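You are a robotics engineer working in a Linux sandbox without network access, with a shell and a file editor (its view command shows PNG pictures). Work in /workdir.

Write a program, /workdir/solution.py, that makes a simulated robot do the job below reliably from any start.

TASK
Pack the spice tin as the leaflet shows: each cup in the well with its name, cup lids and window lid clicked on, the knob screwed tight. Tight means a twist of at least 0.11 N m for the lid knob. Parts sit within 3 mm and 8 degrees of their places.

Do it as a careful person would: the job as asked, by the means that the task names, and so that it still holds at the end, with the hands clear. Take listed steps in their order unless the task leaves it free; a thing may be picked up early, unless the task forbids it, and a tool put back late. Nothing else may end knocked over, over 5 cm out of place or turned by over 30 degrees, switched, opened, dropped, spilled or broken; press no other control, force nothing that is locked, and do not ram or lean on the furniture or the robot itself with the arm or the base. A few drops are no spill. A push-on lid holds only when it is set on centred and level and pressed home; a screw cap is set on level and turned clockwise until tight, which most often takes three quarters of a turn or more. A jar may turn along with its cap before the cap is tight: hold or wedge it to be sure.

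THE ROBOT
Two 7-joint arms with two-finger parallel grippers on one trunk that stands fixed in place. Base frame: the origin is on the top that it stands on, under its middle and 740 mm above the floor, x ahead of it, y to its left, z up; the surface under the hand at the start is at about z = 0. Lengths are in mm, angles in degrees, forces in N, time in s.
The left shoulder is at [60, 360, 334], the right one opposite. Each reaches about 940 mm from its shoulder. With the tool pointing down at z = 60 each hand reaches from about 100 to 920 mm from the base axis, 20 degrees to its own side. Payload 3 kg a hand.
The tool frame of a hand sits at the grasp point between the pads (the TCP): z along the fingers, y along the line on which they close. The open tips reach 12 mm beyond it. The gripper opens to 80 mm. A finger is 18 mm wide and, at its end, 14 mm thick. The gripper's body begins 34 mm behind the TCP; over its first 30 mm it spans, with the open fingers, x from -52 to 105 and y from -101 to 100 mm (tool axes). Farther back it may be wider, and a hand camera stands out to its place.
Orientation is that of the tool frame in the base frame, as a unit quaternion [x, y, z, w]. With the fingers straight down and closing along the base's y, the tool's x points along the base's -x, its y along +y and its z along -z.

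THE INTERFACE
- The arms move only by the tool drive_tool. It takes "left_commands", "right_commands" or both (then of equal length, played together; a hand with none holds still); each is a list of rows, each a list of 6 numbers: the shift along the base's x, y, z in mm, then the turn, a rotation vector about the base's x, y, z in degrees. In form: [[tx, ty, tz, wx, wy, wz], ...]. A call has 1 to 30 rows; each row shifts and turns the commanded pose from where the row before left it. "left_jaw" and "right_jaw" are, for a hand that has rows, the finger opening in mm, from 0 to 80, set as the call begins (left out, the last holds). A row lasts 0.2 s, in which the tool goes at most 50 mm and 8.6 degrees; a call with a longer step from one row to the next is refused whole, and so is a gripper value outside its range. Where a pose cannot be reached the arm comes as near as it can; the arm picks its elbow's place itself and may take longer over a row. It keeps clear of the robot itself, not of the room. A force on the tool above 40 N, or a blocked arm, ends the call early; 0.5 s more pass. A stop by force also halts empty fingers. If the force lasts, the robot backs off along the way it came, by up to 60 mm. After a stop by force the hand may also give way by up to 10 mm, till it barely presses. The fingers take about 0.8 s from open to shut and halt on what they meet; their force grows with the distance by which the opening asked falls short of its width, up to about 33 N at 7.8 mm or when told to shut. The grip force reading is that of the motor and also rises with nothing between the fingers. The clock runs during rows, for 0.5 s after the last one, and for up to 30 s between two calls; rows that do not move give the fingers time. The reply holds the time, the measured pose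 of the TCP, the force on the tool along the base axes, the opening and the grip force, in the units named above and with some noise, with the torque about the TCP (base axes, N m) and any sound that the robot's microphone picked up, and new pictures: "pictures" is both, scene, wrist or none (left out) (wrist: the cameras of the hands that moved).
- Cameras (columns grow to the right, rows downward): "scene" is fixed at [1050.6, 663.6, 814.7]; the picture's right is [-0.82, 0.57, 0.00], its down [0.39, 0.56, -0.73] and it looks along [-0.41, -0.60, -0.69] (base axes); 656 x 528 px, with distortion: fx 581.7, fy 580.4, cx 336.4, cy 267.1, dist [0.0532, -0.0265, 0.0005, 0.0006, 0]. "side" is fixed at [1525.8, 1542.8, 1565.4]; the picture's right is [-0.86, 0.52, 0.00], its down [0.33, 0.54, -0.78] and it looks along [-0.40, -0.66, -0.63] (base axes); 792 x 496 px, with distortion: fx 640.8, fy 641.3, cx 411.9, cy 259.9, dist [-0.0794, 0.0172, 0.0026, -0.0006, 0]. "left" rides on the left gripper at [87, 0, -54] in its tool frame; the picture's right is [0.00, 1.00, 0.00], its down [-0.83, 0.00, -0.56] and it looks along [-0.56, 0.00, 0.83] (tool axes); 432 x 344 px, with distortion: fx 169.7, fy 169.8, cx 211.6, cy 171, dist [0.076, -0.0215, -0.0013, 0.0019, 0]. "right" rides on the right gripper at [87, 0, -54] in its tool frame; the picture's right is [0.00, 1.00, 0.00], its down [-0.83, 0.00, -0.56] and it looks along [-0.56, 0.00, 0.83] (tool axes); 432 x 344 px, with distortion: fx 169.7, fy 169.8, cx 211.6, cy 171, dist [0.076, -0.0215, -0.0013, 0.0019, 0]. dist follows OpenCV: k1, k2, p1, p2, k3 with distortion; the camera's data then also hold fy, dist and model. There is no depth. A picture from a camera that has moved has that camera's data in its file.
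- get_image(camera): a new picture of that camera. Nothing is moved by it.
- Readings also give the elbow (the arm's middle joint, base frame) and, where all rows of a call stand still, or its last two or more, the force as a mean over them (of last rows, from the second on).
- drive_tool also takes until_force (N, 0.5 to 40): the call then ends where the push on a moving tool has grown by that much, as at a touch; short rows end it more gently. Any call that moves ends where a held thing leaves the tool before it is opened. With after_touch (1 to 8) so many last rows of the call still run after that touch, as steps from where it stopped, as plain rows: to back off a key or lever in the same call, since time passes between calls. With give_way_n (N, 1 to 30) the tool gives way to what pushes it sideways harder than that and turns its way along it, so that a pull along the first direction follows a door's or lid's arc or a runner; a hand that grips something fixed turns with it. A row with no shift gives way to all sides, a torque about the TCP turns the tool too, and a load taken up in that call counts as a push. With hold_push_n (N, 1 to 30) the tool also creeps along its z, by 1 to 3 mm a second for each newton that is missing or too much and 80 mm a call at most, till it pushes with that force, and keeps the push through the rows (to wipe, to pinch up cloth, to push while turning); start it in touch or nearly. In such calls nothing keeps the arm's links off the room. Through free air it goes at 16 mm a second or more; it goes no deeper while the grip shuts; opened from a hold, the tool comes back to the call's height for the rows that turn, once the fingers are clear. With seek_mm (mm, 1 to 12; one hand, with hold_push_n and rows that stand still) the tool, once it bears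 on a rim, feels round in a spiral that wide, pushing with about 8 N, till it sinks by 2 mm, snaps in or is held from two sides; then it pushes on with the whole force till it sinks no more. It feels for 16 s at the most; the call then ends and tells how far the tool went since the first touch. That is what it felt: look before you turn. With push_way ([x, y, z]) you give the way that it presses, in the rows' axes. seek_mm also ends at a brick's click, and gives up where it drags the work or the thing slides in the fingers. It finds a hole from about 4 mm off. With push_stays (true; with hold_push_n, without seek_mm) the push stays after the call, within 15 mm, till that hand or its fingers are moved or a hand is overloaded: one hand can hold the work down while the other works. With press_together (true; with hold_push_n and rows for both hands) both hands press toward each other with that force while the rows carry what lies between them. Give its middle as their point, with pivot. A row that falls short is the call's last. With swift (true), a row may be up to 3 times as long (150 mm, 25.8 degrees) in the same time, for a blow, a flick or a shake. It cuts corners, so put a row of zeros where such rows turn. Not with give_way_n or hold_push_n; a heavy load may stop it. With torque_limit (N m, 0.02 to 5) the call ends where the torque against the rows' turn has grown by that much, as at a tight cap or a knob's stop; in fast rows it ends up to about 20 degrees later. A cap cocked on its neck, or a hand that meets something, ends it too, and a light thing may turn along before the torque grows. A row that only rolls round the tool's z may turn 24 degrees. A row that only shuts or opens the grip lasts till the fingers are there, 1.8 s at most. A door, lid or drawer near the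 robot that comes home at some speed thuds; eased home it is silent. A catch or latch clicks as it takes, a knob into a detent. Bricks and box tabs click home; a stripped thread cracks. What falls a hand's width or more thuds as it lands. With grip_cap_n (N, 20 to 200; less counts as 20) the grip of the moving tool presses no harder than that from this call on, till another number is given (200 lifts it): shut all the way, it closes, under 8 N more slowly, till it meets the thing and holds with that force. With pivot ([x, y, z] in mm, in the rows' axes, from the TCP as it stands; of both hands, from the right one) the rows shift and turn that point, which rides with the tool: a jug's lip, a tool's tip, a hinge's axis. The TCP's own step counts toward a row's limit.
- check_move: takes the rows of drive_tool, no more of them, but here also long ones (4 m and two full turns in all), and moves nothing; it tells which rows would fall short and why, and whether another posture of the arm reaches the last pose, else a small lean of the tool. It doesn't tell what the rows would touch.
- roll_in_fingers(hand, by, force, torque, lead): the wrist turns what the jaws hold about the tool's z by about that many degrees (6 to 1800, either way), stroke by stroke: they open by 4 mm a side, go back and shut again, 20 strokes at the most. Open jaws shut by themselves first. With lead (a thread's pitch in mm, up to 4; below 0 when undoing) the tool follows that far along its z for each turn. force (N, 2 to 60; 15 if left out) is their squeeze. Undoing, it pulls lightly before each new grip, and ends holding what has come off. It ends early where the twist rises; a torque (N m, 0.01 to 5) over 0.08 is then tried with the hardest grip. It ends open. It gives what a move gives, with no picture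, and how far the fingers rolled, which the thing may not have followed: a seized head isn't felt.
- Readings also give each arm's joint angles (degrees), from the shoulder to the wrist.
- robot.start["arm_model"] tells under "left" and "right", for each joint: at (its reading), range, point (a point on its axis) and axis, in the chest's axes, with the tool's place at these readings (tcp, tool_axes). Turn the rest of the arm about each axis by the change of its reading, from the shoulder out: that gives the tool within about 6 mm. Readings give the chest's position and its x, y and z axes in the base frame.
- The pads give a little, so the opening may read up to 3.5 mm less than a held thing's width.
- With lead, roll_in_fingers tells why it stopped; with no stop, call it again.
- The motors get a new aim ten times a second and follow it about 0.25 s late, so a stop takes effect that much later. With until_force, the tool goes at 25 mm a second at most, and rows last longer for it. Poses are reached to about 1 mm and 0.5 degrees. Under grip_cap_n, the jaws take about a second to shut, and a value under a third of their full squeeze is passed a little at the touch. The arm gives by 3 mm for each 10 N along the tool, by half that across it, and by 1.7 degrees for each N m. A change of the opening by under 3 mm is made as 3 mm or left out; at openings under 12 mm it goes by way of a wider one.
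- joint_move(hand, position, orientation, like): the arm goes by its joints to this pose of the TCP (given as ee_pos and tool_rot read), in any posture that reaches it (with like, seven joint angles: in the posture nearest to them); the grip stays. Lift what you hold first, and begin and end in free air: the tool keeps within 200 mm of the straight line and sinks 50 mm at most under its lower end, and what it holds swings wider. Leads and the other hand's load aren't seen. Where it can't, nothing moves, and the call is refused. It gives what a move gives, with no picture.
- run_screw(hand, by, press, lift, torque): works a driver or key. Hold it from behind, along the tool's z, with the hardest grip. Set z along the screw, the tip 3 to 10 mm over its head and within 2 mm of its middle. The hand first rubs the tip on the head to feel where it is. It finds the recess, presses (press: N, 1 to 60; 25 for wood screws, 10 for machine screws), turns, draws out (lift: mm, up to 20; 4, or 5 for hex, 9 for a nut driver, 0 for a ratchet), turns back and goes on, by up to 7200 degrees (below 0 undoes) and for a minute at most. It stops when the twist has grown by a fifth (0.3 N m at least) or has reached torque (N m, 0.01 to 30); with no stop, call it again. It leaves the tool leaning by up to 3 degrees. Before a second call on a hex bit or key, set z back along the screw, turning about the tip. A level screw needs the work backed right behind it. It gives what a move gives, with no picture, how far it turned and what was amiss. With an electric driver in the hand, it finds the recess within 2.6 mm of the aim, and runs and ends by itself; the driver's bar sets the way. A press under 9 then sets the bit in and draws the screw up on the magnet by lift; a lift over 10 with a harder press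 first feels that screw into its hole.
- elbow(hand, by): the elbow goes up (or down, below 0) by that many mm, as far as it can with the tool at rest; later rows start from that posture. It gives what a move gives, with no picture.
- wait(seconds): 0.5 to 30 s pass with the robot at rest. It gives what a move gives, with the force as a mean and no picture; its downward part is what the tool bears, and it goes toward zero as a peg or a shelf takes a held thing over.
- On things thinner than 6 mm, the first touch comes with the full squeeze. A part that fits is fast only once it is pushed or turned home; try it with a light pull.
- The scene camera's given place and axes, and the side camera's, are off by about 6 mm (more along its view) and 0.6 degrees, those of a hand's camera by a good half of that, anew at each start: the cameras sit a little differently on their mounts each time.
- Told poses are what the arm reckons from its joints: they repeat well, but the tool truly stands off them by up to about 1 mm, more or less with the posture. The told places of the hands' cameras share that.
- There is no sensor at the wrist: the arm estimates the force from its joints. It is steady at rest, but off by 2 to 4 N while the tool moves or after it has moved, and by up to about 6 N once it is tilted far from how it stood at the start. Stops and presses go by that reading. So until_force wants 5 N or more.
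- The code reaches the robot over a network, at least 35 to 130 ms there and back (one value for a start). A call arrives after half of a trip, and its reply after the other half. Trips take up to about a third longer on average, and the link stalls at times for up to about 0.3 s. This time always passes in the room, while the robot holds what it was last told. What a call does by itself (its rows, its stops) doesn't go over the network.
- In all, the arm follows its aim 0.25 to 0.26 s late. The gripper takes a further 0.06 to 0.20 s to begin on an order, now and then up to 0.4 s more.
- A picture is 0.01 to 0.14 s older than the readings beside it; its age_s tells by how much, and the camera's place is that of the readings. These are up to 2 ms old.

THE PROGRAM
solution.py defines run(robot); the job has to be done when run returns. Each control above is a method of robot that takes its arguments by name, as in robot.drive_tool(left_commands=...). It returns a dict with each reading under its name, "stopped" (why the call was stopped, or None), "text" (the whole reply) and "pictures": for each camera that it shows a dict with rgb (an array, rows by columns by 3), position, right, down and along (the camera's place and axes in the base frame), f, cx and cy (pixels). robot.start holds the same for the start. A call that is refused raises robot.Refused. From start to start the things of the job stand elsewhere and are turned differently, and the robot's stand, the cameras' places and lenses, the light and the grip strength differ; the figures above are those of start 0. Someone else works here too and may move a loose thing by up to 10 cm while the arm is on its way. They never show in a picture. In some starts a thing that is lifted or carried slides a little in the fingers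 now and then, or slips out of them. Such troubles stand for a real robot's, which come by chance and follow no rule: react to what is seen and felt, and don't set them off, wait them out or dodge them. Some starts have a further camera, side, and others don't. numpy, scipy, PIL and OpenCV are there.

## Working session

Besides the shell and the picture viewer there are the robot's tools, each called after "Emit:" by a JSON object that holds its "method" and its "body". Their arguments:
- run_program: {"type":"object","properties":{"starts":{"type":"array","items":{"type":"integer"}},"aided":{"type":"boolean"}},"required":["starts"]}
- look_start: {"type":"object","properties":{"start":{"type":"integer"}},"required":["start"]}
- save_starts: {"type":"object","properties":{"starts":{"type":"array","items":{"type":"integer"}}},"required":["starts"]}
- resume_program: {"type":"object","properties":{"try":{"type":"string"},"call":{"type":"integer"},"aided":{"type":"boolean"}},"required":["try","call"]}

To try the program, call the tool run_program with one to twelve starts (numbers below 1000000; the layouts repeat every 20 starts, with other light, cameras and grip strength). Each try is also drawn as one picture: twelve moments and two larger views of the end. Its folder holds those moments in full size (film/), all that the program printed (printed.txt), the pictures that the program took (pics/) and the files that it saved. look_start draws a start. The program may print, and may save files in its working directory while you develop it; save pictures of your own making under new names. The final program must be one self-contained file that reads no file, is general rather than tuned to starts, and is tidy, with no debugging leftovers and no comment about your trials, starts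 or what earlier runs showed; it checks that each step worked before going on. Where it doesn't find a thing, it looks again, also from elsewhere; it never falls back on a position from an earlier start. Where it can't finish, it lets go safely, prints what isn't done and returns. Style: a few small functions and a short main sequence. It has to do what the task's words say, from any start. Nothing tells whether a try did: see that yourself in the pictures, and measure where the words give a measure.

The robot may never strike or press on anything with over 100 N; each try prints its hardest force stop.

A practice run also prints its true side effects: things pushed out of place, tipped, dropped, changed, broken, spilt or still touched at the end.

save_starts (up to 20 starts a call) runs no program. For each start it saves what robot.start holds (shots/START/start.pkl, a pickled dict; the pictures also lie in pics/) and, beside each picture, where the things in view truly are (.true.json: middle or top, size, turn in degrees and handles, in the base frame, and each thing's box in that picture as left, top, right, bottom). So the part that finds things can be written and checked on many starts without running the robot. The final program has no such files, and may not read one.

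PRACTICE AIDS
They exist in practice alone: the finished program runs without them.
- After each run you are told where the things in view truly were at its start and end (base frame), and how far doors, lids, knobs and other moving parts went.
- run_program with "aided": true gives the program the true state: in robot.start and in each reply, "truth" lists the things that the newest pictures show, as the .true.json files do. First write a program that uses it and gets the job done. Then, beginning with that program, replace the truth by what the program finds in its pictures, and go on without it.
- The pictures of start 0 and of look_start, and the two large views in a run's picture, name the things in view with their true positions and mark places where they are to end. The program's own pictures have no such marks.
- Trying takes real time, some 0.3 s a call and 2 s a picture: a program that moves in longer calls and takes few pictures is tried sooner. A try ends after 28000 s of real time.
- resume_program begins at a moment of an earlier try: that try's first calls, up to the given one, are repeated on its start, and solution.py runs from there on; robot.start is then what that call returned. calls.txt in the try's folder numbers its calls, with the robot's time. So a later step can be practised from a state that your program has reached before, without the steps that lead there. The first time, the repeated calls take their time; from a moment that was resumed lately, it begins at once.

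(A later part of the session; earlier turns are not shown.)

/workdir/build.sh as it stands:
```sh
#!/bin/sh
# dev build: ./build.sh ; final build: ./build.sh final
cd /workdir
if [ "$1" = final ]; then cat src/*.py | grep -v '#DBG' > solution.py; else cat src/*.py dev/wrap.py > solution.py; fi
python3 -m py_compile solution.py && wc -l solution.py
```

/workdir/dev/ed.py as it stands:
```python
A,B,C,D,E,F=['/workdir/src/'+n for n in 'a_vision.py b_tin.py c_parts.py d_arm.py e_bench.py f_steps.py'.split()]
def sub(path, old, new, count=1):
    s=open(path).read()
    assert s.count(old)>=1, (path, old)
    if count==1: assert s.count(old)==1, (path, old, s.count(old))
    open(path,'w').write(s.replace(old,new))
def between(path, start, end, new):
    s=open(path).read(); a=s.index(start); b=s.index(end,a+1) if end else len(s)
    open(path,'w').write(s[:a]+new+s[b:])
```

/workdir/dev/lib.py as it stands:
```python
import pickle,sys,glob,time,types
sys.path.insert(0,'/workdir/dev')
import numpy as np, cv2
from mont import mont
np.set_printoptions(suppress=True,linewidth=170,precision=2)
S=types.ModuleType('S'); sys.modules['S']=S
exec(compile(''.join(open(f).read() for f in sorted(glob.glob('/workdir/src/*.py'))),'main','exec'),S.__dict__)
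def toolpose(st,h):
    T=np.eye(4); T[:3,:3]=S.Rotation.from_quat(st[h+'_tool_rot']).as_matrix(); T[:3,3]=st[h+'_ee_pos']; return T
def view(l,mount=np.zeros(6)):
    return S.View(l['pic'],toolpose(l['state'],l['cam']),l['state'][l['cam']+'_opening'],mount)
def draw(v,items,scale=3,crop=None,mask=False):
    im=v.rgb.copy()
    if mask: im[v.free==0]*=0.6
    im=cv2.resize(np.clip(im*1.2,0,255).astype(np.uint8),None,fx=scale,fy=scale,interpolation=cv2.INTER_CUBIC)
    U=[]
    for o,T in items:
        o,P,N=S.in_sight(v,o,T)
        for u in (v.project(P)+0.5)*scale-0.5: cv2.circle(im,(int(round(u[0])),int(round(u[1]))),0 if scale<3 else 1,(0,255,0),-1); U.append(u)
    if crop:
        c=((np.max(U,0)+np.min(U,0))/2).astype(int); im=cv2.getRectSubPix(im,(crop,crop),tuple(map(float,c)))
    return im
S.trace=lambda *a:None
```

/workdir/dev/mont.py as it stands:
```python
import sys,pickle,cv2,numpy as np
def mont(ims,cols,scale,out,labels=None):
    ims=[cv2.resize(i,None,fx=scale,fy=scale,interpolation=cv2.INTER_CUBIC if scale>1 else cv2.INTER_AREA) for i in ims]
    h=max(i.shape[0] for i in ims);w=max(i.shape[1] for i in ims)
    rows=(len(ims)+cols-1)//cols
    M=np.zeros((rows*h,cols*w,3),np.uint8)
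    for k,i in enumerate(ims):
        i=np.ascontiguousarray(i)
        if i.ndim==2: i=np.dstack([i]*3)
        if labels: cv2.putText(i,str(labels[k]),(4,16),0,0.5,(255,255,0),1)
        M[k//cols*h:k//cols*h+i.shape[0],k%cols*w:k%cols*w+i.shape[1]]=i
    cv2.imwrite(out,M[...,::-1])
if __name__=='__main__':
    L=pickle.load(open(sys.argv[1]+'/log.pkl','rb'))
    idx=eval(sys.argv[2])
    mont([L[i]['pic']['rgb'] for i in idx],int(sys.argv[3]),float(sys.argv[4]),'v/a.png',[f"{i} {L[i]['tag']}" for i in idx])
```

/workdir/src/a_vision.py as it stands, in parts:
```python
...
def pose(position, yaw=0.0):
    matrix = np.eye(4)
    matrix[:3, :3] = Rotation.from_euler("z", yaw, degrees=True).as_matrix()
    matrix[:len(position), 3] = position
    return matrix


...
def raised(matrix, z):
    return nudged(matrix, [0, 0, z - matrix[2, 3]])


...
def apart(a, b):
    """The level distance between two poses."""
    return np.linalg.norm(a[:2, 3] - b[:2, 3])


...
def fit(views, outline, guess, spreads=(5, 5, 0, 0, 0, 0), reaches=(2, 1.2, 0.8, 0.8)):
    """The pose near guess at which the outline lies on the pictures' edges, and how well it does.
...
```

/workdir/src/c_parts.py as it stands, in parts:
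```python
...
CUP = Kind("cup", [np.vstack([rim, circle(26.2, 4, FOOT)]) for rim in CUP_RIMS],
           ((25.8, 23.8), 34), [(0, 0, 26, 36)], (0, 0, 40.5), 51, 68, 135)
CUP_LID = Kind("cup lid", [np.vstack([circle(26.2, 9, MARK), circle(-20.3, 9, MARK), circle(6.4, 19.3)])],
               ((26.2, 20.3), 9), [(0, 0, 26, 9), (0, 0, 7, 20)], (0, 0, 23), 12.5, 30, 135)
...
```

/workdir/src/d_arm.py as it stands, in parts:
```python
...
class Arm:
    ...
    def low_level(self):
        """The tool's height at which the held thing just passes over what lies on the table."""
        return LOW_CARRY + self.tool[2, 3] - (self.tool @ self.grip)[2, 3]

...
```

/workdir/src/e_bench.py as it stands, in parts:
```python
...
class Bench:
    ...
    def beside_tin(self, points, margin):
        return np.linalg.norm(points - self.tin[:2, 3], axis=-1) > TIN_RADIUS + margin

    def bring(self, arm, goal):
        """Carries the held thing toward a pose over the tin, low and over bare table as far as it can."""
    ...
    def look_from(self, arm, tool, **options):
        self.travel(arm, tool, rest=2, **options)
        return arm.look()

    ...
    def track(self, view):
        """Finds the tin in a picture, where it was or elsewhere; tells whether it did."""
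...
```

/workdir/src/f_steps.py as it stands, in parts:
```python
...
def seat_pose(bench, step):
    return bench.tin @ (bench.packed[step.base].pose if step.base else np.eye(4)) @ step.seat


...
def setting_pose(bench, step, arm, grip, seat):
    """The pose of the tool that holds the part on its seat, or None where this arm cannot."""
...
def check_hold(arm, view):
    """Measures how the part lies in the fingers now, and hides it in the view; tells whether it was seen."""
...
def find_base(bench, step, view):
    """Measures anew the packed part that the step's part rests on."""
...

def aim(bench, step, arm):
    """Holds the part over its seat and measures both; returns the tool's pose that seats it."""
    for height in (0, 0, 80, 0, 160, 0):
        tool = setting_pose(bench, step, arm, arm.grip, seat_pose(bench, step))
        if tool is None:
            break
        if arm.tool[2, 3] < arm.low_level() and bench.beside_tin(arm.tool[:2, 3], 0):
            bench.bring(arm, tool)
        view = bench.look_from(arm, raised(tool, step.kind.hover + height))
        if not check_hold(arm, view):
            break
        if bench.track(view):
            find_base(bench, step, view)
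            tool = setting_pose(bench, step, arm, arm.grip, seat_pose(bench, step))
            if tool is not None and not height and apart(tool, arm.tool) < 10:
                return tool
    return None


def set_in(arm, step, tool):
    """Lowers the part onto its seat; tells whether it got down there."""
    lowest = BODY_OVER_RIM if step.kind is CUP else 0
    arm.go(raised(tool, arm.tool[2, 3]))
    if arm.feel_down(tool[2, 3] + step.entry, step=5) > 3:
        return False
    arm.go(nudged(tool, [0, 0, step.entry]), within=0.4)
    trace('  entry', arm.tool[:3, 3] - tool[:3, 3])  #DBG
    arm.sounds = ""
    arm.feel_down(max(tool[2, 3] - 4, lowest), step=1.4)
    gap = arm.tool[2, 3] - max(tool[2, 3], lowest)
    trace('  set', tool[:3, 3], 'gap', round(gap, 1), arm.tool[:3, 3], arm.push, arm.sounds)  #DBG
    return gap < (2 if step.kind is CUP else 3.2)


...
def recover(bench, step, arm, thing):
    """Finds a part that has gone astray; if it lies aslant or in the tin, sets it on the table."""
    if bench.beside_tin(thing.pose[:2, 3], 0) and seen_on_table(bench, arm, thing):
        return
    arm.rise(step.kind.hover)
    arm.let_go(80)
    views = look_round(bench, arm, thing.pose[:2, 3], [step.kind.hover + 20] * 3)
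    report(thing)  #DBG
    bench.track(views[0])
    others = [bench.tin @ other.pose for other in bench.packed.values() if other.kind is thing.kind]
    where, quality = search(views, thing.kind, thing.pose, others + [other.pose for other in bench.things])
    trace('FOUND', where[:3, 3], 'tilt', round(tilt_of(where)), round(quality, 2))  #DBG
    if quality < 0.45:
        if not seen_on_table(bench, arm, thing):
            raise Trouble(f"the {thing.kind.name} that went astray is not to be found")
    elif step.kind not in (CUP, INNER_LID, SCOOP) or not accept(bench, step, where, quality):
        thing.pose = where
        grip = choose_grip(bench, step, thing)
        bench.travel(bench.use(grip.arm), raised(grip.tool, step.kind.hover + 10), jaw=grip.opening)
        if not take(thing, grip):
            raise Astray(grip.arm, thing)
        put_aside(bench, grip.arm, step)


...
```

```bash
cd /workdir/dev && python3 - <<'EOF'
from ed import *
sub(F,"    if quality < 0.45:\n        if not seen_on_table","    if quality < 0.58:\n        if not seen_on_table")
between(F,'def aim(','def set_in(','''def aim(bench, step, arm):
    """Holds the part over its seat and measures both; returns the tool's pose that seats it, or None."""
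    hold_seen = False
    for height in (0, 0, 80, 0, 160, 0):
        tool = setting_pose(bench, step, arm, arm.grip, seat_pose(bench, step))
        if tool is None:
            break
        if arm.tool[2, 3] < arm.low_level() and bench.beside_tin(arm.tool[:2, 3], 0):
            bench.bring(arm, tool)
        view = bench.look_from(arm, raised(tool, step.kind.hover + height))
        hold_seen |= check_hold(arm, view)
        if bench.track(view) and hold_seen:
            find_base(bench, step, view)
            tool = setting_pose(bench, step, arm, arm.grip, seat_pose(bench, step))
            if tool is not None and not height and apart(tool, arm.tool) < 10:
                return tool
    return None


''')
EOF
cd .. && ./build.sh; find runs -name log.pkl | xargs ls -la; ls shots | head -30; ls shots/0 shots/0/pics
```

```text
1384 solution.py
-rw-r--r-- 1 agent agent  9325334 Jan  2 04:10 runs/002_start0/log.pkl
-rw-r--r-- 1 agent agent  9158414 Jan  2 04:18 runs/003_start0/log.pkl
-rw-r--r-- 1 agent agent  8878465 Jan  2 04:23 runs/004_start0/log.pkl
-rw-r--r-- 1 agent agent  9406842 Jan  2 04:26 runs/005_start0/log.pkl
-rw-r--r-- 1 agent agent  6270375 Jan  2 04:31 runs/006_start0/log.pkl
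-rw-r--r-- 1 agent agent 11646783 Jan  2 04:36 runs/007_start0/log.pkl
-rw-r--r-- 1 agent agent  6787449 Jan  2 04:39 runs/008_start0/log.pkl
-rw-r--r-- 1 agent agent  2714745 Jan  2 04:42 runs/009_start0/log.pkl
-rw-r--r-- 1 agent agent  1809507 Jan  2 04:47 runs/010_start0/log.pkl
-rw-r--r-- 1 agent agent   905148 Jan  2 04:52 runs/011_start0/log.pkl
-rw-r--r-- 1 agent agent  5429685 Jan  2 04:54 runs/012_start0/log.pkl
-rw-r--r-- 1 agent agent  8596177 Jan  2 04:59 runs/013_start20/log.pkl
-rw-r--r-- 1 agent agent  8596076 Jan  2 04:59 runs/013_start21/log.pkl
-rw-r--r-- 1 agent agent  8596082 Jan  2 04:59 runs/013_start22/log.pkl
-rw-r--r-- 1 agent agent  8596024 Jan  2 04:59 runs/013_start23/log.pkl
-rw-r--r-- 1 agent agent  8596116 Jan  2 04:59 runs/013_start24/log.pkl
-rw-r--r-- 1 agent agent  8596101 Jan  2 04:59 runs/013_start25/log.pkl
-rw-r--r-- 1 agent agent  8596105 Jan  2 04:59 runs/013_start26/log.pkl
-rw-r--r-- 1 agent agent  8596172 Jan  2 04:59 runs/013_start27/log.pkl
-rw-r--r-- 1 agent agent  8596162 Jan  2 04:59 runs/013_start28/log.pkl
-rw-r--r-- 1 agent agent  8596150 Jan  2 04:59 runs/013_start29/log.pkl
-rw-r--r-- 1 agent agent 16742249 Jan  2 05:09 runs/014_start22/log.pkl
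-rw-r--r-- 1 agent agent 28772701 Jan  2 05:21 runs/015_start30/log.pkl
-rw-r--r-- 1 agent agent 20231597 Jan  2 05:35 runs/016_start32/log.pkl
-rw-r--r-- 1 agent agent 33268375 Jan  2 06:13 runs/018_start33/log.pkl
-rw-r--r-- 1 agent agent 40475014 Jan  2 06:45 runs/019_start32/log.pkl
-rw-r--r-- 1 agent agent 12133996 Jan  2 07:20 runs/020_start31/log.pkl
0
1
10
11
12
13
14
15
16
17
18
19
2
3
4
5
6
7
8
9
shots/0:
pics
start.pkl

shots/0/pics:
000_left.json
000_left.png
000_left.true.json
000_right.json
000_right.png
000_right.true.json
000_scene.json
000_scene.png
000_scene.true.json
000_side.json
000_side.png
000_side.true.json
```

Emit:
{"method": "run_program", "body": {"starts": [34,35,36,37,38,39], "aided": true}}

```text
start 34: the program ran to its end; ended at 1150 s after 695 calls; force stops 0; side effects: none; picture: runs/022_start34/film.png
truly, at the start (base frame, mm): spice tin middle [491.0, 2.0, 41.0], turned 87.0 degrees; turmeric cup middle [680.0, -237.0, 18.0], turned 64.0 degrees; chilli cup middle [562.0, -474.0, 18.0], turned -172.0 degrees; mint cup middle [710.0, -160.0, 18.0], turned 90.0 degrees; cumin cup middle [714.0, 5.0, 18.0], turned 107.0 degrees; salt cup middle [702.0, -79.0, 18.0], turned -7.0 degrees; mustard cup middle [714.0, -389.0, 18.0], turned -154.0 degrees; rock salt cup middle [408.0, -400.0, 18.0], turned -90.0 degrees; inner lid middle [520.0, -235.0, 10.0], turned 90.0 degrees; spice scoop middle [644.0, -117.0, 7.0], turned 90.0 degrees; spice scoop middle [652.0, 283.0, 7.0], turned -70.0 degrees; cup lid middle [706.0, 93.0, 10.0], turned 78.0 degrees; cup lid middle [699.0, 195.0, 10.0], turned -90.0 degrees; cup lid middle [575.0, 490.0, 10.0], turned 161.0 degrees; cup lid middle [711.0, 416.0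, 10.0], turned 41.0 degrees; cup lid middle [429.0, 539.0, 10.0], turned -54.0 degrees
truly, at the end (base frame, mm): spice tin middle [491.0, 2.0, 41.0], turned 87.0 degrees; turmeric cup middle [492.0, 2.0, 22.0], turned 61.0 degrees; chilli cup middle [495.0, 67.0, 22.0], turned -95.0 degrees; mint cup middle [435.0, 39.0, 22.0], turned -174.0 degrees; cumin cup middle [431.0, -28.0, 22.0], turned -96.0 degrees; salt cup middle [488.0, -64.0, 22.0], turned 32.0 degrees; mustard cup middle [547.0, -34.0, 22.0], turned 153.0 degrees; rock salt cup middle [551.0, 31.0, 22.0], turned -78.0 degrees; inner lid middle [492.0, 2.0, 68.0], turned 87.0 degrees; spice scoop middle [540.0, -1.0, 69.0], turned 86.0 degrees; spice scoop middle [444.0, 3.0, 69.0], turned 87.0 degrees; cup lid middle [492.0, 2.0, 44.0], turned 145.0 degrees; cup lid middle [495.0, 67.0, 44.0], turned 2.0 degrees; cup lid middle [547.0, -34.0, 44.0], turned 137.0 degrees; cup lid middle [488.0, -64.0, 44.0], turned -83.0 degrees; cup lid middle [551.0, 31.0, 44.0], turned -96.0 degrees
[160 p42 263s] SLIP salt [702.5 -77.8  80.6] 
[163 p43 266s] FELL [('salt cup', [701.0, -80.0, 18.0], 0, [0.0, 36.0])] tin [491.6   2.5]
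[175 p45 281s] SLIP salt [700.7 -79.5  85.1] 
[178 p46 284s] FELL [('salt cup', [706.0, -83.0, 18.0], 0, [0.0, 36.0])] tin [491.6   2.5]
[410 p76 618s] AGAIN salt lid 
[420 p77 631s] AGAIN salt lid 
[430 p78 643s] AGAIN salt lid 
[626 p104 947s] AGAIN second scoop 
[695 p115 1150s] END 19

start 35: the program ran to its end; ended at 1141 s after 669 calls; force stops 0; side effects: none; picture: runs/022_start35/film.png
truly, at the start (base frame, mm): spice tin middle [504.0, -101.0, 41.0], turned 93.0 degrees; turmeric cup middle [703.0, -330.0, 18.0], turned 88.0 degrees; chilli cup middle [677.0, -525.0, 18.0], turned -30.0 degrees; mint cup middle [712.0, -247.0, 18.0], turned 96.0 degrees; cumin cup middle [727.0, -87.0, 18.0], turned -157.0 degrees; salt cup middle [711.0, -172.0, 18.0], turned 89.0 degrees; mustard cup middle [696.0, -417.0, 18.0], turned -169.0 degrees; rock salt cup middle [540.0, -533.0, 18.0], turned -99.0 degrees; inner lid middle [497.0, -375.0, 10.0], turned 2.0 degrees; spice scoop middle [655.0, -201.0, 7.0], turned 95.0 degrees; spice scoop middle [664.0, 23.0, 7.0], turned 94.0 degrees; cup lid middle [729.0, -5.0, 10.0], turned 82.0 degrees; cup lid middle [695.0, 140.0, 10.0], turned -112.0 degrees; cup lid middle [698.0, 243.0, 10.0], turned 41.0 degrees; cup lid middle [728.0, 332.0, 10.0], turned -82.0 degrees; cup lid middle [647.0, 456.0, 10.0], turned 165.0 degrees
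truly, at the end (base frame, mm): spice tin middle [505.0, -101.0, 41.0], turned 93.0 degrees; turmeric cup middle [506.0, -101.0, 22.0], turned 31.0 degrees; chilli cup middle [501.0, -36.0, 22.0], turned 57.0 degrees; mint cup middle [445.0, -72.0, 22.0], turned -140.0 degrees; cumin cup middle [449.0, -137.0, 22.0], turned 15.0 degrees; salt cup middle [508.0, -167.0, 22.0], turned 149.0 degrees; mustard cup middle [565.0, -132.0, 22.0], turned 144.0 degrees; rock salt cup middle [562.0, -65.0, 22.0], turned -65.0 degrees; inner lid middle [506.0, -101.0, 68.0], turned 93.0 degrees; spice scoop middle [458.0, -104.0, 69.0], turned 93.0 degrees; spice scoop middle [553.0, -98.0, 69.0], turned 93.0 degrees; cup lid middle [506.0, -101.0, 44.0], turned 3.0 degrees; cup lid middle [445.0, -72.0, 44.0], turned 78.0 degrees; cup lid middle [449.0, -137.0, 44.0], turned -77.0 degrees; cup lid middle [508.0, -167.0, 44.0], turned -149.0 degrees; cup lid middle [562.0, -65.0, 44.0], turned 109.0 degrees
[425 p84 661s] SLIP cup lid [477.9 306.6  68. ] snap
[428 p85 666s] FELL [('cup lid', [647.0, 456.0, 10.0], 0, [0.0, 20.0])] tin [503.7 -99.7]
[669 p118 1140s] END 19

start 36: the program ran to its end; ended at 563 s after 372 calls; force stops 0; side effects: none; picture: runs/022_start36/film.png
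truly, at the start (base frame, mm): spice tin middle [520.0, -90.0, 41.0], turned 90.0 degrees; turmeric cup middle [741.0, -335.0, 18.0], turned -51.0 degrees; chilli cup middle [596.0, -609.0, 18.0], turned -16.0 degrees; mint cup middle [705.0, -254.0, 18.0], turned 88.0 degrees; cumin cup middle [707.0, -87.0, 18.0], turned 45.0 degrees; salt cup middle [720.0, -179.0, 18.0], turned 105.0 degrees; mustard cup middle [681.0, -428.0, 18.0], turned -49.0 degrees; rock salt cup middle [558.0, -503.0, 18.0], turned 68.0 degrees; inner lid middle [520.0, -335.0, 10.0], turned 90.0 degrees; spice scoop middle [649.0, -251.0, 7.0], turned 93.0 degrees; spice scoop middle [733.0, 361.0, 7.0], turned 114.0 degrees; cup lid middle [702.0, 5.0, 10.0], turned 91.0 degrees; cup lid middle [678.0, 79.0, 10.0], turned 17.0 degrees; cup lid middle [726.0, 153.0, 10.0], turned 89.0 degrees; cup lid middle [689.0, 242.0, 10.0], turned 147.0 degrees; cup lid middle [666.0, 363.0, 10.0], turned 90.0 degrees
truly, at the end (base frame, mm): spice tin middle [497.0, -62.0, 41.0], turned 90.0 degrees; turmeric cup middle [498.0, -62.0, 22.0], turned -71.0 degrees; chilli cup middle [496.0, 4.0, 22.0], turned 145.0 degrees; mint cup middle [438.0, -30.0, 22.0], turned -152.0 degrees; cumin cup middle [439.0, -96.0, 22.0], turned -145.0 degrees; salt cup middle [497.0, -127.0, 22.0], turned 156.0 degrees; mustard cup middle [554.0, -94.0, 22.0], turned -99.0 degrees; rock salt cup middle [555.0, -28.0, 22.0], turned 99.0 degrees; inner lid middle [520.0, -335.0, 10.0], turned 90.0 degrees; spice scoop middle [649.0, -251.0, 7.0], turned 93.0 degrees; spice scoop middle [733.0, 361.0, 7.0], turned 114.0 degrees; cup lid middle [498.0, -62.0, 44.0], turned 91.0 degrees; cup lid middle [496.0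, 4.0, 44.0], turned 122.0 degrees; cup lid middle [438.0, -30.0, 44.0], turned -80.0 degrees; cup lid middle [439.0, -96.0, 44.0], turned 26.0 degrees; cup lid middle [666.0, 363.0, 10.0], turned 90.0 degrees
Stopped: the right arm does not get to its place.
Not done: salt lid, mustard lid, rock salt lid, inner lid, first scoop, second scoop, window lid, knob
[372 p72 563s] END 11

start 37: the program ran to its end; ended at 1162 s after 674 calls; force stops 2, the hardest at 51 N; side effects: st lid is still touched; picture: runs/022_start37/film.png
truly, at the start (base frame, mm): spice tin middle [505.0, -92.0, 41.0], turned 83.0 degrees; turmeric cup middle [692.0, -353.0, 18.0], turned 80.0 degrees; chilli cup middle [520.0, -553.0, 18.0], turned 138.0 degrees; mint cup middle [742.0, -249.0, 18.0], turned 90.0 degrees; cumin cup middle [712.0, -91.0, 18.0], turned -116.0 degrees; salt cup middle [732.0, -170.0, 18.0], turned 85.0 degrees; mustard cup middle [610.0, -587.0, 18.0], turned 38.0 degrees; rock salt cup middle [684.0, -465.0, 18.0], turned -129.0 degrees; inner lid middle [520.0, -335.0, 10.0], turned 90.0 degrees; spice scoop middle [656.0, -251.0, 7.0], turned 101.0 degrees; spice scoop middle [663.0, 31.0, 7.0], turned 82.0 degrees; cup lid middle [728.0, 10.0, 10.0], turned 85.0 degrees; cup lid middle [717.0, 118.0, 10.0], turned 92.0 degrees; cup lid middle [526.0, 369.0, 10.0], turned 80.0 degrees; cup lid middle [719.0, 191.0, 10.0], turned -82.0 degrees; cup lid middle [388.0, 412.0, 10.0], turned 36.0 degrees
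truly, at the end (base frame, mm): spice tin middle [512.0, 150.0, 41.0], turned 82.0 degrees; turmeric cup middle [512.0, 149.0, 22.0], turned 84.0 degrees; chilli cup middle [521.0, 214.0, 22.0], turned -140.0 degrees; mint cup middle [459.0, 189.0, 22.0], turned -177.0 degrees; cumin cup middle [450.0, 124.0, 22.0], turned -54.0 degrees; salt cup middle [503.0, 84.0, 22.0], turned 127.0 degrees; mustard cup middle [564.0, 108.0, 22.0], turned 49.0 degrees; rock salt cup middle [573.0, 175.0, 22.0], turned -117.0 degrees; inner lid middle [512.0, 149.0, 68.0], turned 82.0 degrees; spice scoop middle [465.0, 156.0, 69.0], turned 82.0 degrees; spice scoop middle [560.0, 142.0, 69.0], turned 82.0 degrees; cup lid middle [512.0, 149.0, 44.0], turned 157.0 degrees; cup lid middle [521.0, 214.0, 44.0], turned -169.0 degrees; cup lid middle [450.0, 124.0, 44.0], turned -59.0 degrees; cup lid middle [459.0, 189.0, 44.0], turned 90.0 degrees; cup lid middle [564.0, 108.0, 44.0], turned -2.0 degrees
[594 p98 916s] AGAIN knob 
[604 p99 927s] AGAIN knob 
[614 p100 938s] AGAIN knob 
[659 p108 1114s] FELL [] tin [507.2 -90. ]
[659 p108 1114s] FOUND [508.9 -90.4  97.3] tilt 6 0.82
[673 p109 1161s] STOP stopped in row 3 (right hand): the force on the tool passed its limit at 51 N (the readings are from after the stop); the commanded pose is now the me 1, the hardest at 51 N
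[673 p109 1161s] HEARD pop
Stopped: the right arm was stopped: stopped in row 3 (right hand): the force on the tool passed its limit at 51 N (the readings are from after the stop); the commanded pose is now the measured one.
Not done: knob
[674 p109 1162s] STOP stopped in row 3 (right hand): the force on the tool passed its limit at 48 N (the readings are from after the stop); the commanded pose is now the me 2, the hardest at 51 N
While clearing away: the right arm was stopped: stopped in row 3 (right hand): the force on the tool passed its limit at 48 N (the readings are from after the stop); the commanded pose is now the measured one
[674 p109 1162s] END 18 2, the hardest at 51 N

start 38: the program ran to its end; ended at 1074 s after 641 calls; force stops 0; side effects: none; picture: runs/022_start38/film.png
truly, at the start (base frame, mm): spice tin middle [513.0, -97.0, 41.0], turned 93.0 degrees; turmeric cup middle [697.0, -346.0, 18.0], turned 49.0 degrees; chilli cup middle [677.0, -534.0, 18.0], turned 73.0 degrees; mint cup middle [722.0, -254.0, 18.0], turned 43.0 degrees; cumin cup middle [673.0, -99.0, 18.0], turned 100.0 degrees; salt cup middle [710.0, -175.0, 18.0], turned 90.0 degrees; mustard cup middle [585.0, -547.0, 18.0], turned -150.0 degrees; rock salt cup middle [412.0, -551.0, 18.0], turned 52.0 degrees; inner lid middle [513.0, -335.0, 10.0], turned 89.0 degrees; spice scoop middle [648.0, -191.0, 7.0], turned 95.0 degrees; spice scoop middle [657.0, 145.0, 7.0], turned 95.0 degrees; cup lid middle [739.0, 8.0, 10.0], turned -157.0 degrees; cup lid middle [720.0, 111.0, 10.0], turned 92.0 degrees; cup lid middle [672.0, 241.0, 10.0], turned -176.0 degrees; cup lid middle [705.0, 331.0, 10.0], turned -73.0 degrees; cup lid middle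 [588.0, 480.0, 10.0], turned -16.0 degrees
truly, at the end (base frame, mm): spice tin middle [515.0, -98.0, 41.0], turned 93.0 degrees; turmeric cup middle [516.0, -98.0, 22.0], turned 9.0 degrees; chilli cup middle [511.0, -32.0, 22.0], turned 157.0 degrees; mint cup middle [455.0, -67.0, 22.0], turned 147.0 degrees; cumin cup middle [459.0, -134.0, 22.0], turned 167.0 degrees; salt cup middle [518.0, -163.0, 22.0], turned 165.0 degrees; mustard cup middle [573.0, -128.0, 22.0], turned -177.0 degrees; rock salt cup middle [571.0, -61.0, 22.0], turned 95.0 degrees; inner lid middle [515.0, -98.0, 68.0], turned 93.0 degrees; spice scoop middle [467.0, -100.0, 69.0], turned 94.0 degrees; spice scoop middle [562.0, -95.0, 69.0], turned 93.0 degrees; cup lid middle [516.0, -98.0, 44.0], turned -48.0 degrees; cup lid middle [511.0, -32.0, 44.0], turned 45.0 degrees; cup lid middle [455.0, -67.0, 44.0], turned 6.0 degrees; cup lid middle [518.0, -163.0, 44.0], turned -141.0 degrees; cup lid middle [571.0, -61.0, 44.0], turned -64.0 degrees
[64 p23 115s] SLIP turmeric [513.7 -96.3  96.6] 
[72 p26 126s] FELL [('turmeric cup', [514.0, -96.0, 22.0], 0, [4.0, 40.0])] tin [512.9 -96.5]
[72 p26 126s] FOUND [512.8 -96.6   5.1] tilt 2 1.0
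[136 p38 239s] SLIP cumin [672.9 -98.7  85.1] 
[139 p39 241s] FELL [('cumin cup', [698.0, -126.0, 18.0], 0, [0.0, 36.0])] tin [513.2 -96.9]
[264 p61 426s] SLIP cup lid [646.8   2.2  67.9] 
[267 p62 429s] FELL [('cup lid', [684.0, 6.0, 10.0], 0, [0.0, 20.0])] tin [512.9 -96.8]
[641 p109 1074s] END 19

start 39: the program ran to its end; ended at 312 s after 198 calls; force stops 0; side effects: none; picture: runs/022_start39/film.png
truly, at the start (base frame, mm): spice tin middle [506.0, -41.0, 41.0], turned 96.0 degrees; turmeric cup middle [733.0, -280.0, 18.0], turned 91.0 degrees; chilli cup middle [598.0, -492.0, 18.0], turned -24.0 degrees; mint cup middle [722.0, -210.0, 18.0], turned 88.0 degrees; cumin cup middle [702.0, -4.0, 18.0], turned 143.0 degrees; salt cup middle [703.0, -91.0, 18.0], turned 87.0 degrees; mustard cup middle [717.0, -395.0, 18.0], turned -11.0 degrees; rock salt cup middle [382.0, -543.0, 18.0], turned 94.0 degrees; inner lid middle [520.0, -285.0, 10.0], turned 90.0 degrees; spice scoop middle [629.0, -418.0, 7.0], turned 4.0 degrees; spice scoop middle [644.0, 87.0, 7.0], turned 90.0 degrees; cup lid middle [622.0, 378.0, 10.0], turned -114.0 degrees; cup lid middle [696.0, 94.0, 10.0], turned 93.0 degrees; cup lid middle [681.0, 186.0, 10.0], turned -178.0 degrees; cup lid middle [339.0, 267.0, 10.0], turned 96.0 degrees; cup lid middle [740.0, 387.0, 10.0], turned -167.0 degrees
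truly, at the end (base frame, mm): spice tin middle [506.0, -41.0, 41.0], turned 96.0 degrees; turmeric cup middle [507.0, -41.0, 22.0], turned 10.0 degrees; chilli cup middle [499.0, 25.0, 22.0], turned 63.0 degrees; mint cup middle [445.0, -14.0, 22.0], turned -147.0 degrees; cumin cup middle [654.0, -10.0, 18.0], turned 143.0 degrees; salt cup middle [703.0, -91.0, 18.0], turned 87.0 degrees; mustard cup middle [717.0, -395.0, 18.0], turned -11.0 degrees; rock salt cup middle [382.0, -543.0, 18.0], turned 94.0 degrees; inner lid middle [520.0, -285.0, 10.0], turned 90.0 degrees; spice scoop middle [629.0, -418.0, 7.0], turned 4.0 degrees; spice scoop middle [644.0, 87.0, 7.0], turned 90.0 degrees; cup lid middle [622.0, 378.0, 10.0], turned -114.0 degrees; cup lid middle [696.0, 94.0, 10.0], turned 93.0 degrees; cup lid middle [681.0, 186.0, 10.0], turned -178.0 degrees; cup lid middle [339.0, 267.0, 10.0], turned 96.0 degrees; cup lid middle [740.0, 387.0, 10.0], turned -167.0 degrees
Stopped: the cup could not be taken.
Not done: cumin, salt, mustard, rock salt, turmeric lid, chilli lid, mint lid, cumin lid, salt lid, mustard lid, rock salt lid, inner lid, first scoop, second scoop, window lid, knob
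[198 p58 312s] END 3
```

```bash
cd /workdir; ls runs/022_start37; echo ---36; tail -8 runs/022_start36/trace.txt | cut -c1-220; tail -12 runs/022_start36/calls.txt | cut -c1-200; echo ---37; tail -42 runs/022_start37/trace.txt | cut -c1-200; echo ---39; tail -24 runs/022_start39/trace.txt | cut -c1-200
```

```text
calls.txt
film
film.png
log.pkl
pics
printed.txt
solution.py
trace.txt
---36
[357 p72 538s]    press [440.8 -95.8  57.4] 8.5 
[358 p72 538s]    press [440.7 -95.8  57.3] 10.1 
[359 p72 539s]    press [440.8 -96.1  57.2] 14.4 
[360 p72 540s]    press [440.7 -96.4  56.9] 16.6 
[361 p72 541s]    press [441.1 -96.3  56.1] 19.1 
[362 p72 541s]    press [441.1 -96.4  55.8] 21.5 
[363 p72 542s]    press [441.  -96.2  54.8] 22.8 snap
[372 p72 563s] END 11 
361 540.6 s drive_tool
362 541.4 s drive_tool
363 542.1 s drive_tool
364 542.9 s drive_tool
365 544.6 s drive_tool
366 546.3 s drive_tool
367 551.0 s drive_tool
368 556.0 s drive_tool
369 556.7 s drive_tool
370 557.4 s drive_tool
371 558.2 s drive_tool
372 562.9 s drive_tool
---37
[593 p98 914s]   entry [-0.1 -0.  14.1]
[594 p98 916s]   set [504.6 -90.7 125.3] gap 3.4 [506.  -90.2 128.7] 2.9 
[594 p98 916s] AGAIN knob 
[597 p99 919s]   hold [0.4 0.  0.3] tilt 0.1 0.89
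[597 p99 919s]   track (array([504.4, -90.8]), 82.2) 0.57
[597 p99 919s]   base [-0.  0.] 0.57
[603 p99 924s]   entry [-0.3 -0.5 13.8]
[604 p99 927s]   set [504.2 -90.8 125. ] gap 5.2 [503.6 -91.1 130.2] 2.0 
[604 p99 927s] AGAIN knob 
[607 p100 929s]   hold [-0.3  0.  -0.1] tilt 0.4 0.93
[607 p100 929s]   track (array([504.1, -90.7]), 82.2) 0.58
[607 p100 929s]   base [0. 0.] 0.58
[613 p100 935s]   entry [ 0.2 -0.3 14.2]
[614 p100 938s]   set [504.1 -90.6 125.1] gap 4.7 [505.  -90.5 129.8] 0.8 
[614 p100 938s] AGAIN knob 
[614 p100 938s]   aside [680.   66.2  22.4]
[623 p101 962s]  fetch knob left yaw -48 plain True [680.   66.2] [(array([680.7,  66. ]), 0.87)]
[626 p102 967s]   second [-0.5 -0.1] 0.0 0.98
[631 p102 973s]   take knob [680.1  65.9  22. ] short 0.5 [679.8  65.9  22.5]
[632 p102 974s]   width 28.2
[637 p103 984s]   hold [ 0.2 -0.   0.3] tilt 0.5 0.96
[637 p103 984s]   track (array([507.2, -90. ]), 82.2) 0.91
[637 p103 984s]   base [-0. -0.] 0.9
[643 p103 990s]   entry [ 0.9  0.6 14.5]
[644 p103 993s]   set [506.9 -90.  124.9] gap -0.3 [507.1 -89.9 124.6] 0.5 
[645 p103 1034s]    roll 720.0 [507.2 -90.1 122.4] 
[646 p103 1086s]    roll 1440.0 [506.9 -89.7 119.7] 
[647 p103 1098s]    roll 1442.0 [506.4 -89.9 120.1] the twist at the wrist rose to the torque asked for
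[652 p105 1104s]   inspect knob [-0.5  0.7  3.6] rise 8.7 turn -0.0 0.47
[659 p108 1114s] FELL [] tin [507.2 -90. ]
[659 p108 1114s]   track (array([507.3, -89.3]), 82.2) 0.93
[659 p108 1114s] FOUND [508.9 -90.4  97.3] tilt 6 0.82
[663 p109 1144s]   second [-1.1  0.2] 0.0 0.64
[668 p109 1150s]   take knob [505.8 -89.1 119.1] short -0.8 [505.7 -89.1 118.3]
[669 p109 1151s]   width 28.1
[669 p109 1151s]   aside [499.9 146.2  21.2]
[672 p109 1160s]   aside [519.9 146.2  21.2]
[673 p109 1161s] STOP stopped in row 3 (right hand): the force on the tool passed its limit at 51 N (the readings are from after the stop); the commanded pose is now the me 1, the hardest at 51 N
[673 p109 1161s] HEARD pop
[673 p109 1161s]   aside [519.9 146.2  21.2]
[674 p109 1162s] STOP stopped in row 3 (right hand): the force on the tool passed its limit at 48 N (the readings are from after the stop); the commanded pose is now the me 2, the hardest at 51 N
[674 p109 1162s] END 18 2, the hardest at 51 N
---39
[129 p35 215s]   inspect mint [-0.9  0.9  0.6] rise 1.6 turn -0.0 0.94
[132 p36 223s]  fetch cumin left yaw -30 plain True [703.2  -2. ] [(array([701.4,  -4.6]), 0.9)]
[134 p37 227s]  fetch cumin left yaw -130 plain True [701.4  -4.6] [(array([701.3,  -3.6]), 0.75)]
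[137 p38 232s]   second [ 0.6 -1.2] 0.0 0.2
[140 p39 234s]  fetch cumin left yaw -130 plain True [701.3  -3.6] []
[145 p41 246s]  fetch cumin right yaw 30 plain True [654.   -9.1] [(array([655.4,  -9. ]), 0.91)]
[148 p42 250s]   second [-0.7  0.2] 0.0 0.26
[151 p43 253s]  fetch cumin right yaw 30 plain True [655.4  -9. ] [(array([655.4,  -9.1]), 0.9)]
[154 p44 258s]   second [-0.6  0.1] 0.0 0.23
[157 p45 260s]  fetch cumin right yaw 30 plain True [655.4  -9.1] [(array([655.2,  -9. ]), 0.91)]
[160 p46 264s]   second [0.  0.4] 0.0 0.26
[163 p47 267s]  fetch cumin right yaw 30 plain True [655.2  -9. ] [(array([655.3,  -9.3]), 0.92)]
[166 p48 272s]   second [-0.3  0.6] 0.0 0.26
[169 p49 274s]  fetch cumin right yaw 30 plain True [655.3  -9.3] [(array([655.2,  -9.1]), 0.92)]
[172 p50 279s]   second [-0.3  0.1] 0.0 0.28
[175 p51 281s]  fetch cumin right yaw 30 plain True [655.2  -9.1] [(array([655.2,  -9. ]), 0.91)]
[178 p52 286s]   second [-0.3 -0.2] 0.0 0.27
[181 p53 288s]  fetch cumin right yaw 30 plain True [655.2  -9. ] [(array([655.6,  -9.1]), 0.92)]
[184 p54 292s]   second [-0.6  0.2] 0.0 0.27
[187 p55 295s]  fetch cumin right yaw 30 plain True [655.6  -9.1] [(array([655.3,  -9.2]), 0.92)]
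[190 p56 299s]   second [-0.2  0.2] 0.0 0.26
[193 p57 302s]  fetch cumin right yaw 30 plain True [655.3  -9.2] [(array([655.4,  -9.3]), 0.92)]
[196 p58 306s]   second [-0.4  0.4] 0.0 0.25
[198 p58 312s] END 3 
```

```bash
cd /workdir && grep -n -B22 -A12 "AGAIN salt lid" runs/022_start34/trace.txt | cut -c1-170 | sed -n '14,75p'; grep -B10 -A8 "AGAIN second" runs/022_start34/trace.txt | cut -c1-170; grep -h "inspect knob\|roll" runs/022*/trace.txt
```

```text
145-[394 p74 590s]  fetch salt lid left yaw -20 plain True [710.6 416.1] [(array([710.4, 416.1]), 0.83)]
146-[397 p75 594s]   second [-0.3  0.3] 0.0 0.78
147-[399 p75 597s]   take cup lid [710.  416.4  23. ] short 0.0 [709.8 416.3  23. ]
148-[400 p75 598s]   width 12.8
149-[405 p76 610s]   hold [-1.4 -0.   0.4] tilt 1.8 0.45
150-[405 p76 610s]   track (array([492.3,   3.1]), 86.2) 0.81
151-[405 p76 610s]   base [0.2 0.9] 0.61
152-[409 p76 616s]   entry [ 0.3 -0.1  8.9]
153-[410 p76 618s]   set [487.5 -63.6  56.9] gap 4.3 [488.3 -63.6  61.2] 3.3 
154:[410 p76 618s] AGAIN salt lid 
155-[413 p77 621s]   hold [-0.4  0.   1.2] tilt 1.4 0.54
156-[413 p77 621s]   track (array([492.5,   3.2]), 86.4) 0.85
157-[413 p77 621s]   base [-0.4 -0.8] 0.54
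158-[419 p77 629s]   entry [-0.  -0.7  8.5]
159-[420 p77 631s]   set [488.6 -65.   55.6] gap 5.7 [489.  -65.3  61.3] 3.3 
160:[420 p77 631s] AGAIN salt lid 
161-[423 p78 634s]   hold [ 4.   0.  -1.1] tilt 0.2 0.58
162-[423 p78 634s]   track (array([492.4,   3. ]), 86.3) 0.83
163-[423 p78 634s]   base [-1.  -0.1] 0.53
164-[429 p78 641s]   entry [0.1 0.2 9.5]
165-[430 p78 643s]   set [488.8 -62.3  56.7] gap 4.2 [489.5 -62.1  60.9] 1.7 
166:[430 p78 643s] AGAIN salt lid 
167-[430 p78 643s]   aside [680.  148.6  22.4]
168-[437 p79 662s]  fetch salt lid left yaw -43 plain True [680.  147.5] [(array([679.8, 145.4]), 0.92)]
169-[440 p80 666s]   second [-0.   0.4] 0.0 0.84
170-[442 p80 669s]   take cup lid [679.8 145.7  23. ] short -0.3 [680.4 145.   22.7]
171-[443 p80 670s]   width 12.8
172-[448 p81 679s]   hold [ 0.3  0.1 -0.1] tilt 0.2 0.67
173-[448 p81 679s]   track (array([492.4,   3.2]), 86.3) 0.85
174-[448 p81 679s]   base [ 0.1 -0.5] 0.61
175-[453 p81 686s]   entry [-0.   0.   8.9]
176-[454 p81 689s]   set [489.  -63.7  57.1] gap 1.1 [488.8 -63.5  58.2] 2.6 
177-[455 p81 689s]    press [489.  -63.7  58. ] 6.0 
178-[456 p81 690s]    press [489.3 -63.9  58. ] 7.8 
[599 p101 900s]   aside [660.3 232.5  14.1]
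[606 p102 920s]  fetch second scoop left yaw -93 plain True [660.  227.5] [(array([660.9, 229. ]), 0.86)]
[609 p103 924s]   second [-0.3  0.2] 1.0 0.96
[613 p103 928s]   take scoop [660.8 233.6  14.5] short -0.6 [660.9 233.4  13.9]
[614 p103 930s]   width 11.2
[619 p104 938s]   hold [ 1. -0.  0.] tilt 0.0 0.45
[619 p104 938s]   track (array([492.8,   3.1]), 86.3) 0.66
[619 p104 938s]   base [-0. -0.] 0.78
[625 p104 945s]   entry [0.3 0.5 9.1]
[626 p104 947s]   set [445.    9.2  75.8] gap 3.6 [445.5   8.7  79.4] 0.2 
[626 p104 947s] AGAIN second scoop 
[629 p105 950s]   hold [ 0.6  0.  -1. ] tilt 2.8 0.72
[629 p105 950s]   track (array([492.6,   2.8]), 86.3) 0.7
[629 p105 950s]   base [-0. -0.] 0.81
[632 p105 954s]   entry [-0.3 -0.1  8.9]
[633 p105 957s]   set [444.9   9.1  76.7] gap 1.6 [445.2   9.2  78.3] 0.1 
[639 p107 964s]   inspect second scoop [ 0.8 -2.1 -0.3] rise 2.3 turn -1.4 0.76
[641 p108 967s]  fetch window lid left yaw -30 plain True [495.7 264.9] [(array([495.7, 265.3]), 0.84)]
[644 p109 971s]   second [-0.  -0.1] 0.0 0.92
[688 p113 1082s]    roll 720.0 [492.3   2.1 123.9] 
[689 p113 1141s]    roll 1403.0 [491.6   1.4 122.4] the twist at the wrist rose to the torque asked for
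[694 p115 1146s]   inspect knob [-0.9 -0.7 -0.1] rise 0.9 turn -0.0 0.78
[662 p116 1072s]    roll 720.0 [ 504.9 -101.3  121.7] 
[663 p116 1131s]    roll 1393.0 [ 504.9 -101.3  120.2] the twist at the wrist rose to the torque asked for
[668 p118 1137s]   inspect knob [ 0.5 -0.9 -0.3] rise 0.9 turn 0.0 0.76
[645 p103 1034s]    roll 720.0 [507.2 -90.1 122.4] 
[646 p103 1086s]    roll 1440.0 [506.9 -89.7 119.7] 
[647 p103 1098s]    roll 1442.0 [506.4 -89.9 120.1] the twist at the wrist rose to the torque asked for
[652 p105 1104s]   inspect knob [-0.5  0.7  3.6] rise 8.7 turn -0.0 0.47
[634 p107 1006s]    roll 720.0 [514.7 -97.5 121.5] 
[635 p107 1065s]    roll 1396.0 [514.9 -97.6 120.3] the twist at the wrist rose to the torque asked for
[640 p109 1071s]   inspect knob [ 0.  -0.3 -0.6] rise 1.1 turn -0.0 0.84
```

```bash
cd /workdir && cat > dev/t.py <<'EOF'
from lib import *
def load(r): return pickle.load(open(f'runs/{r}/log.pkl','rb'))
ims=[]
L=load('022_start39')
for i in (42,44):
    l=L[i]; v=view(l,l['mount']); t=[t for t in l['truth'] if t['name']=='cumin cup'][0]
    T=S.pose(t['centre'][:2])
    for o in S.CUP.outlines:
        W,q=S.fit([v],o,T,(4,4,0,0,0,0)); print(i,W[:2,3],q)
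    ims.append(draw(v,[(o,W)],3,420))
L=load('022_start34')
for i in (76,77,78,81):
    l=L[i]; v=view(l,l['mount']); T=v.tool@l['grip']
    ims.append(draw(v,[(S.CUP_LID.outlines[0],T)],3,420))
mont(ims,3,1,'v/a.png')
EOF
python3 dev/t.py
```

```text
42 [656.2   -8.54] 0.2972972972972973
42 [654.69  -8.74] 0.266304347826087
44 [655.68  -8.85] 0.24545454545454545
44 [654.75  -9.06] 0.22826086956521738
```

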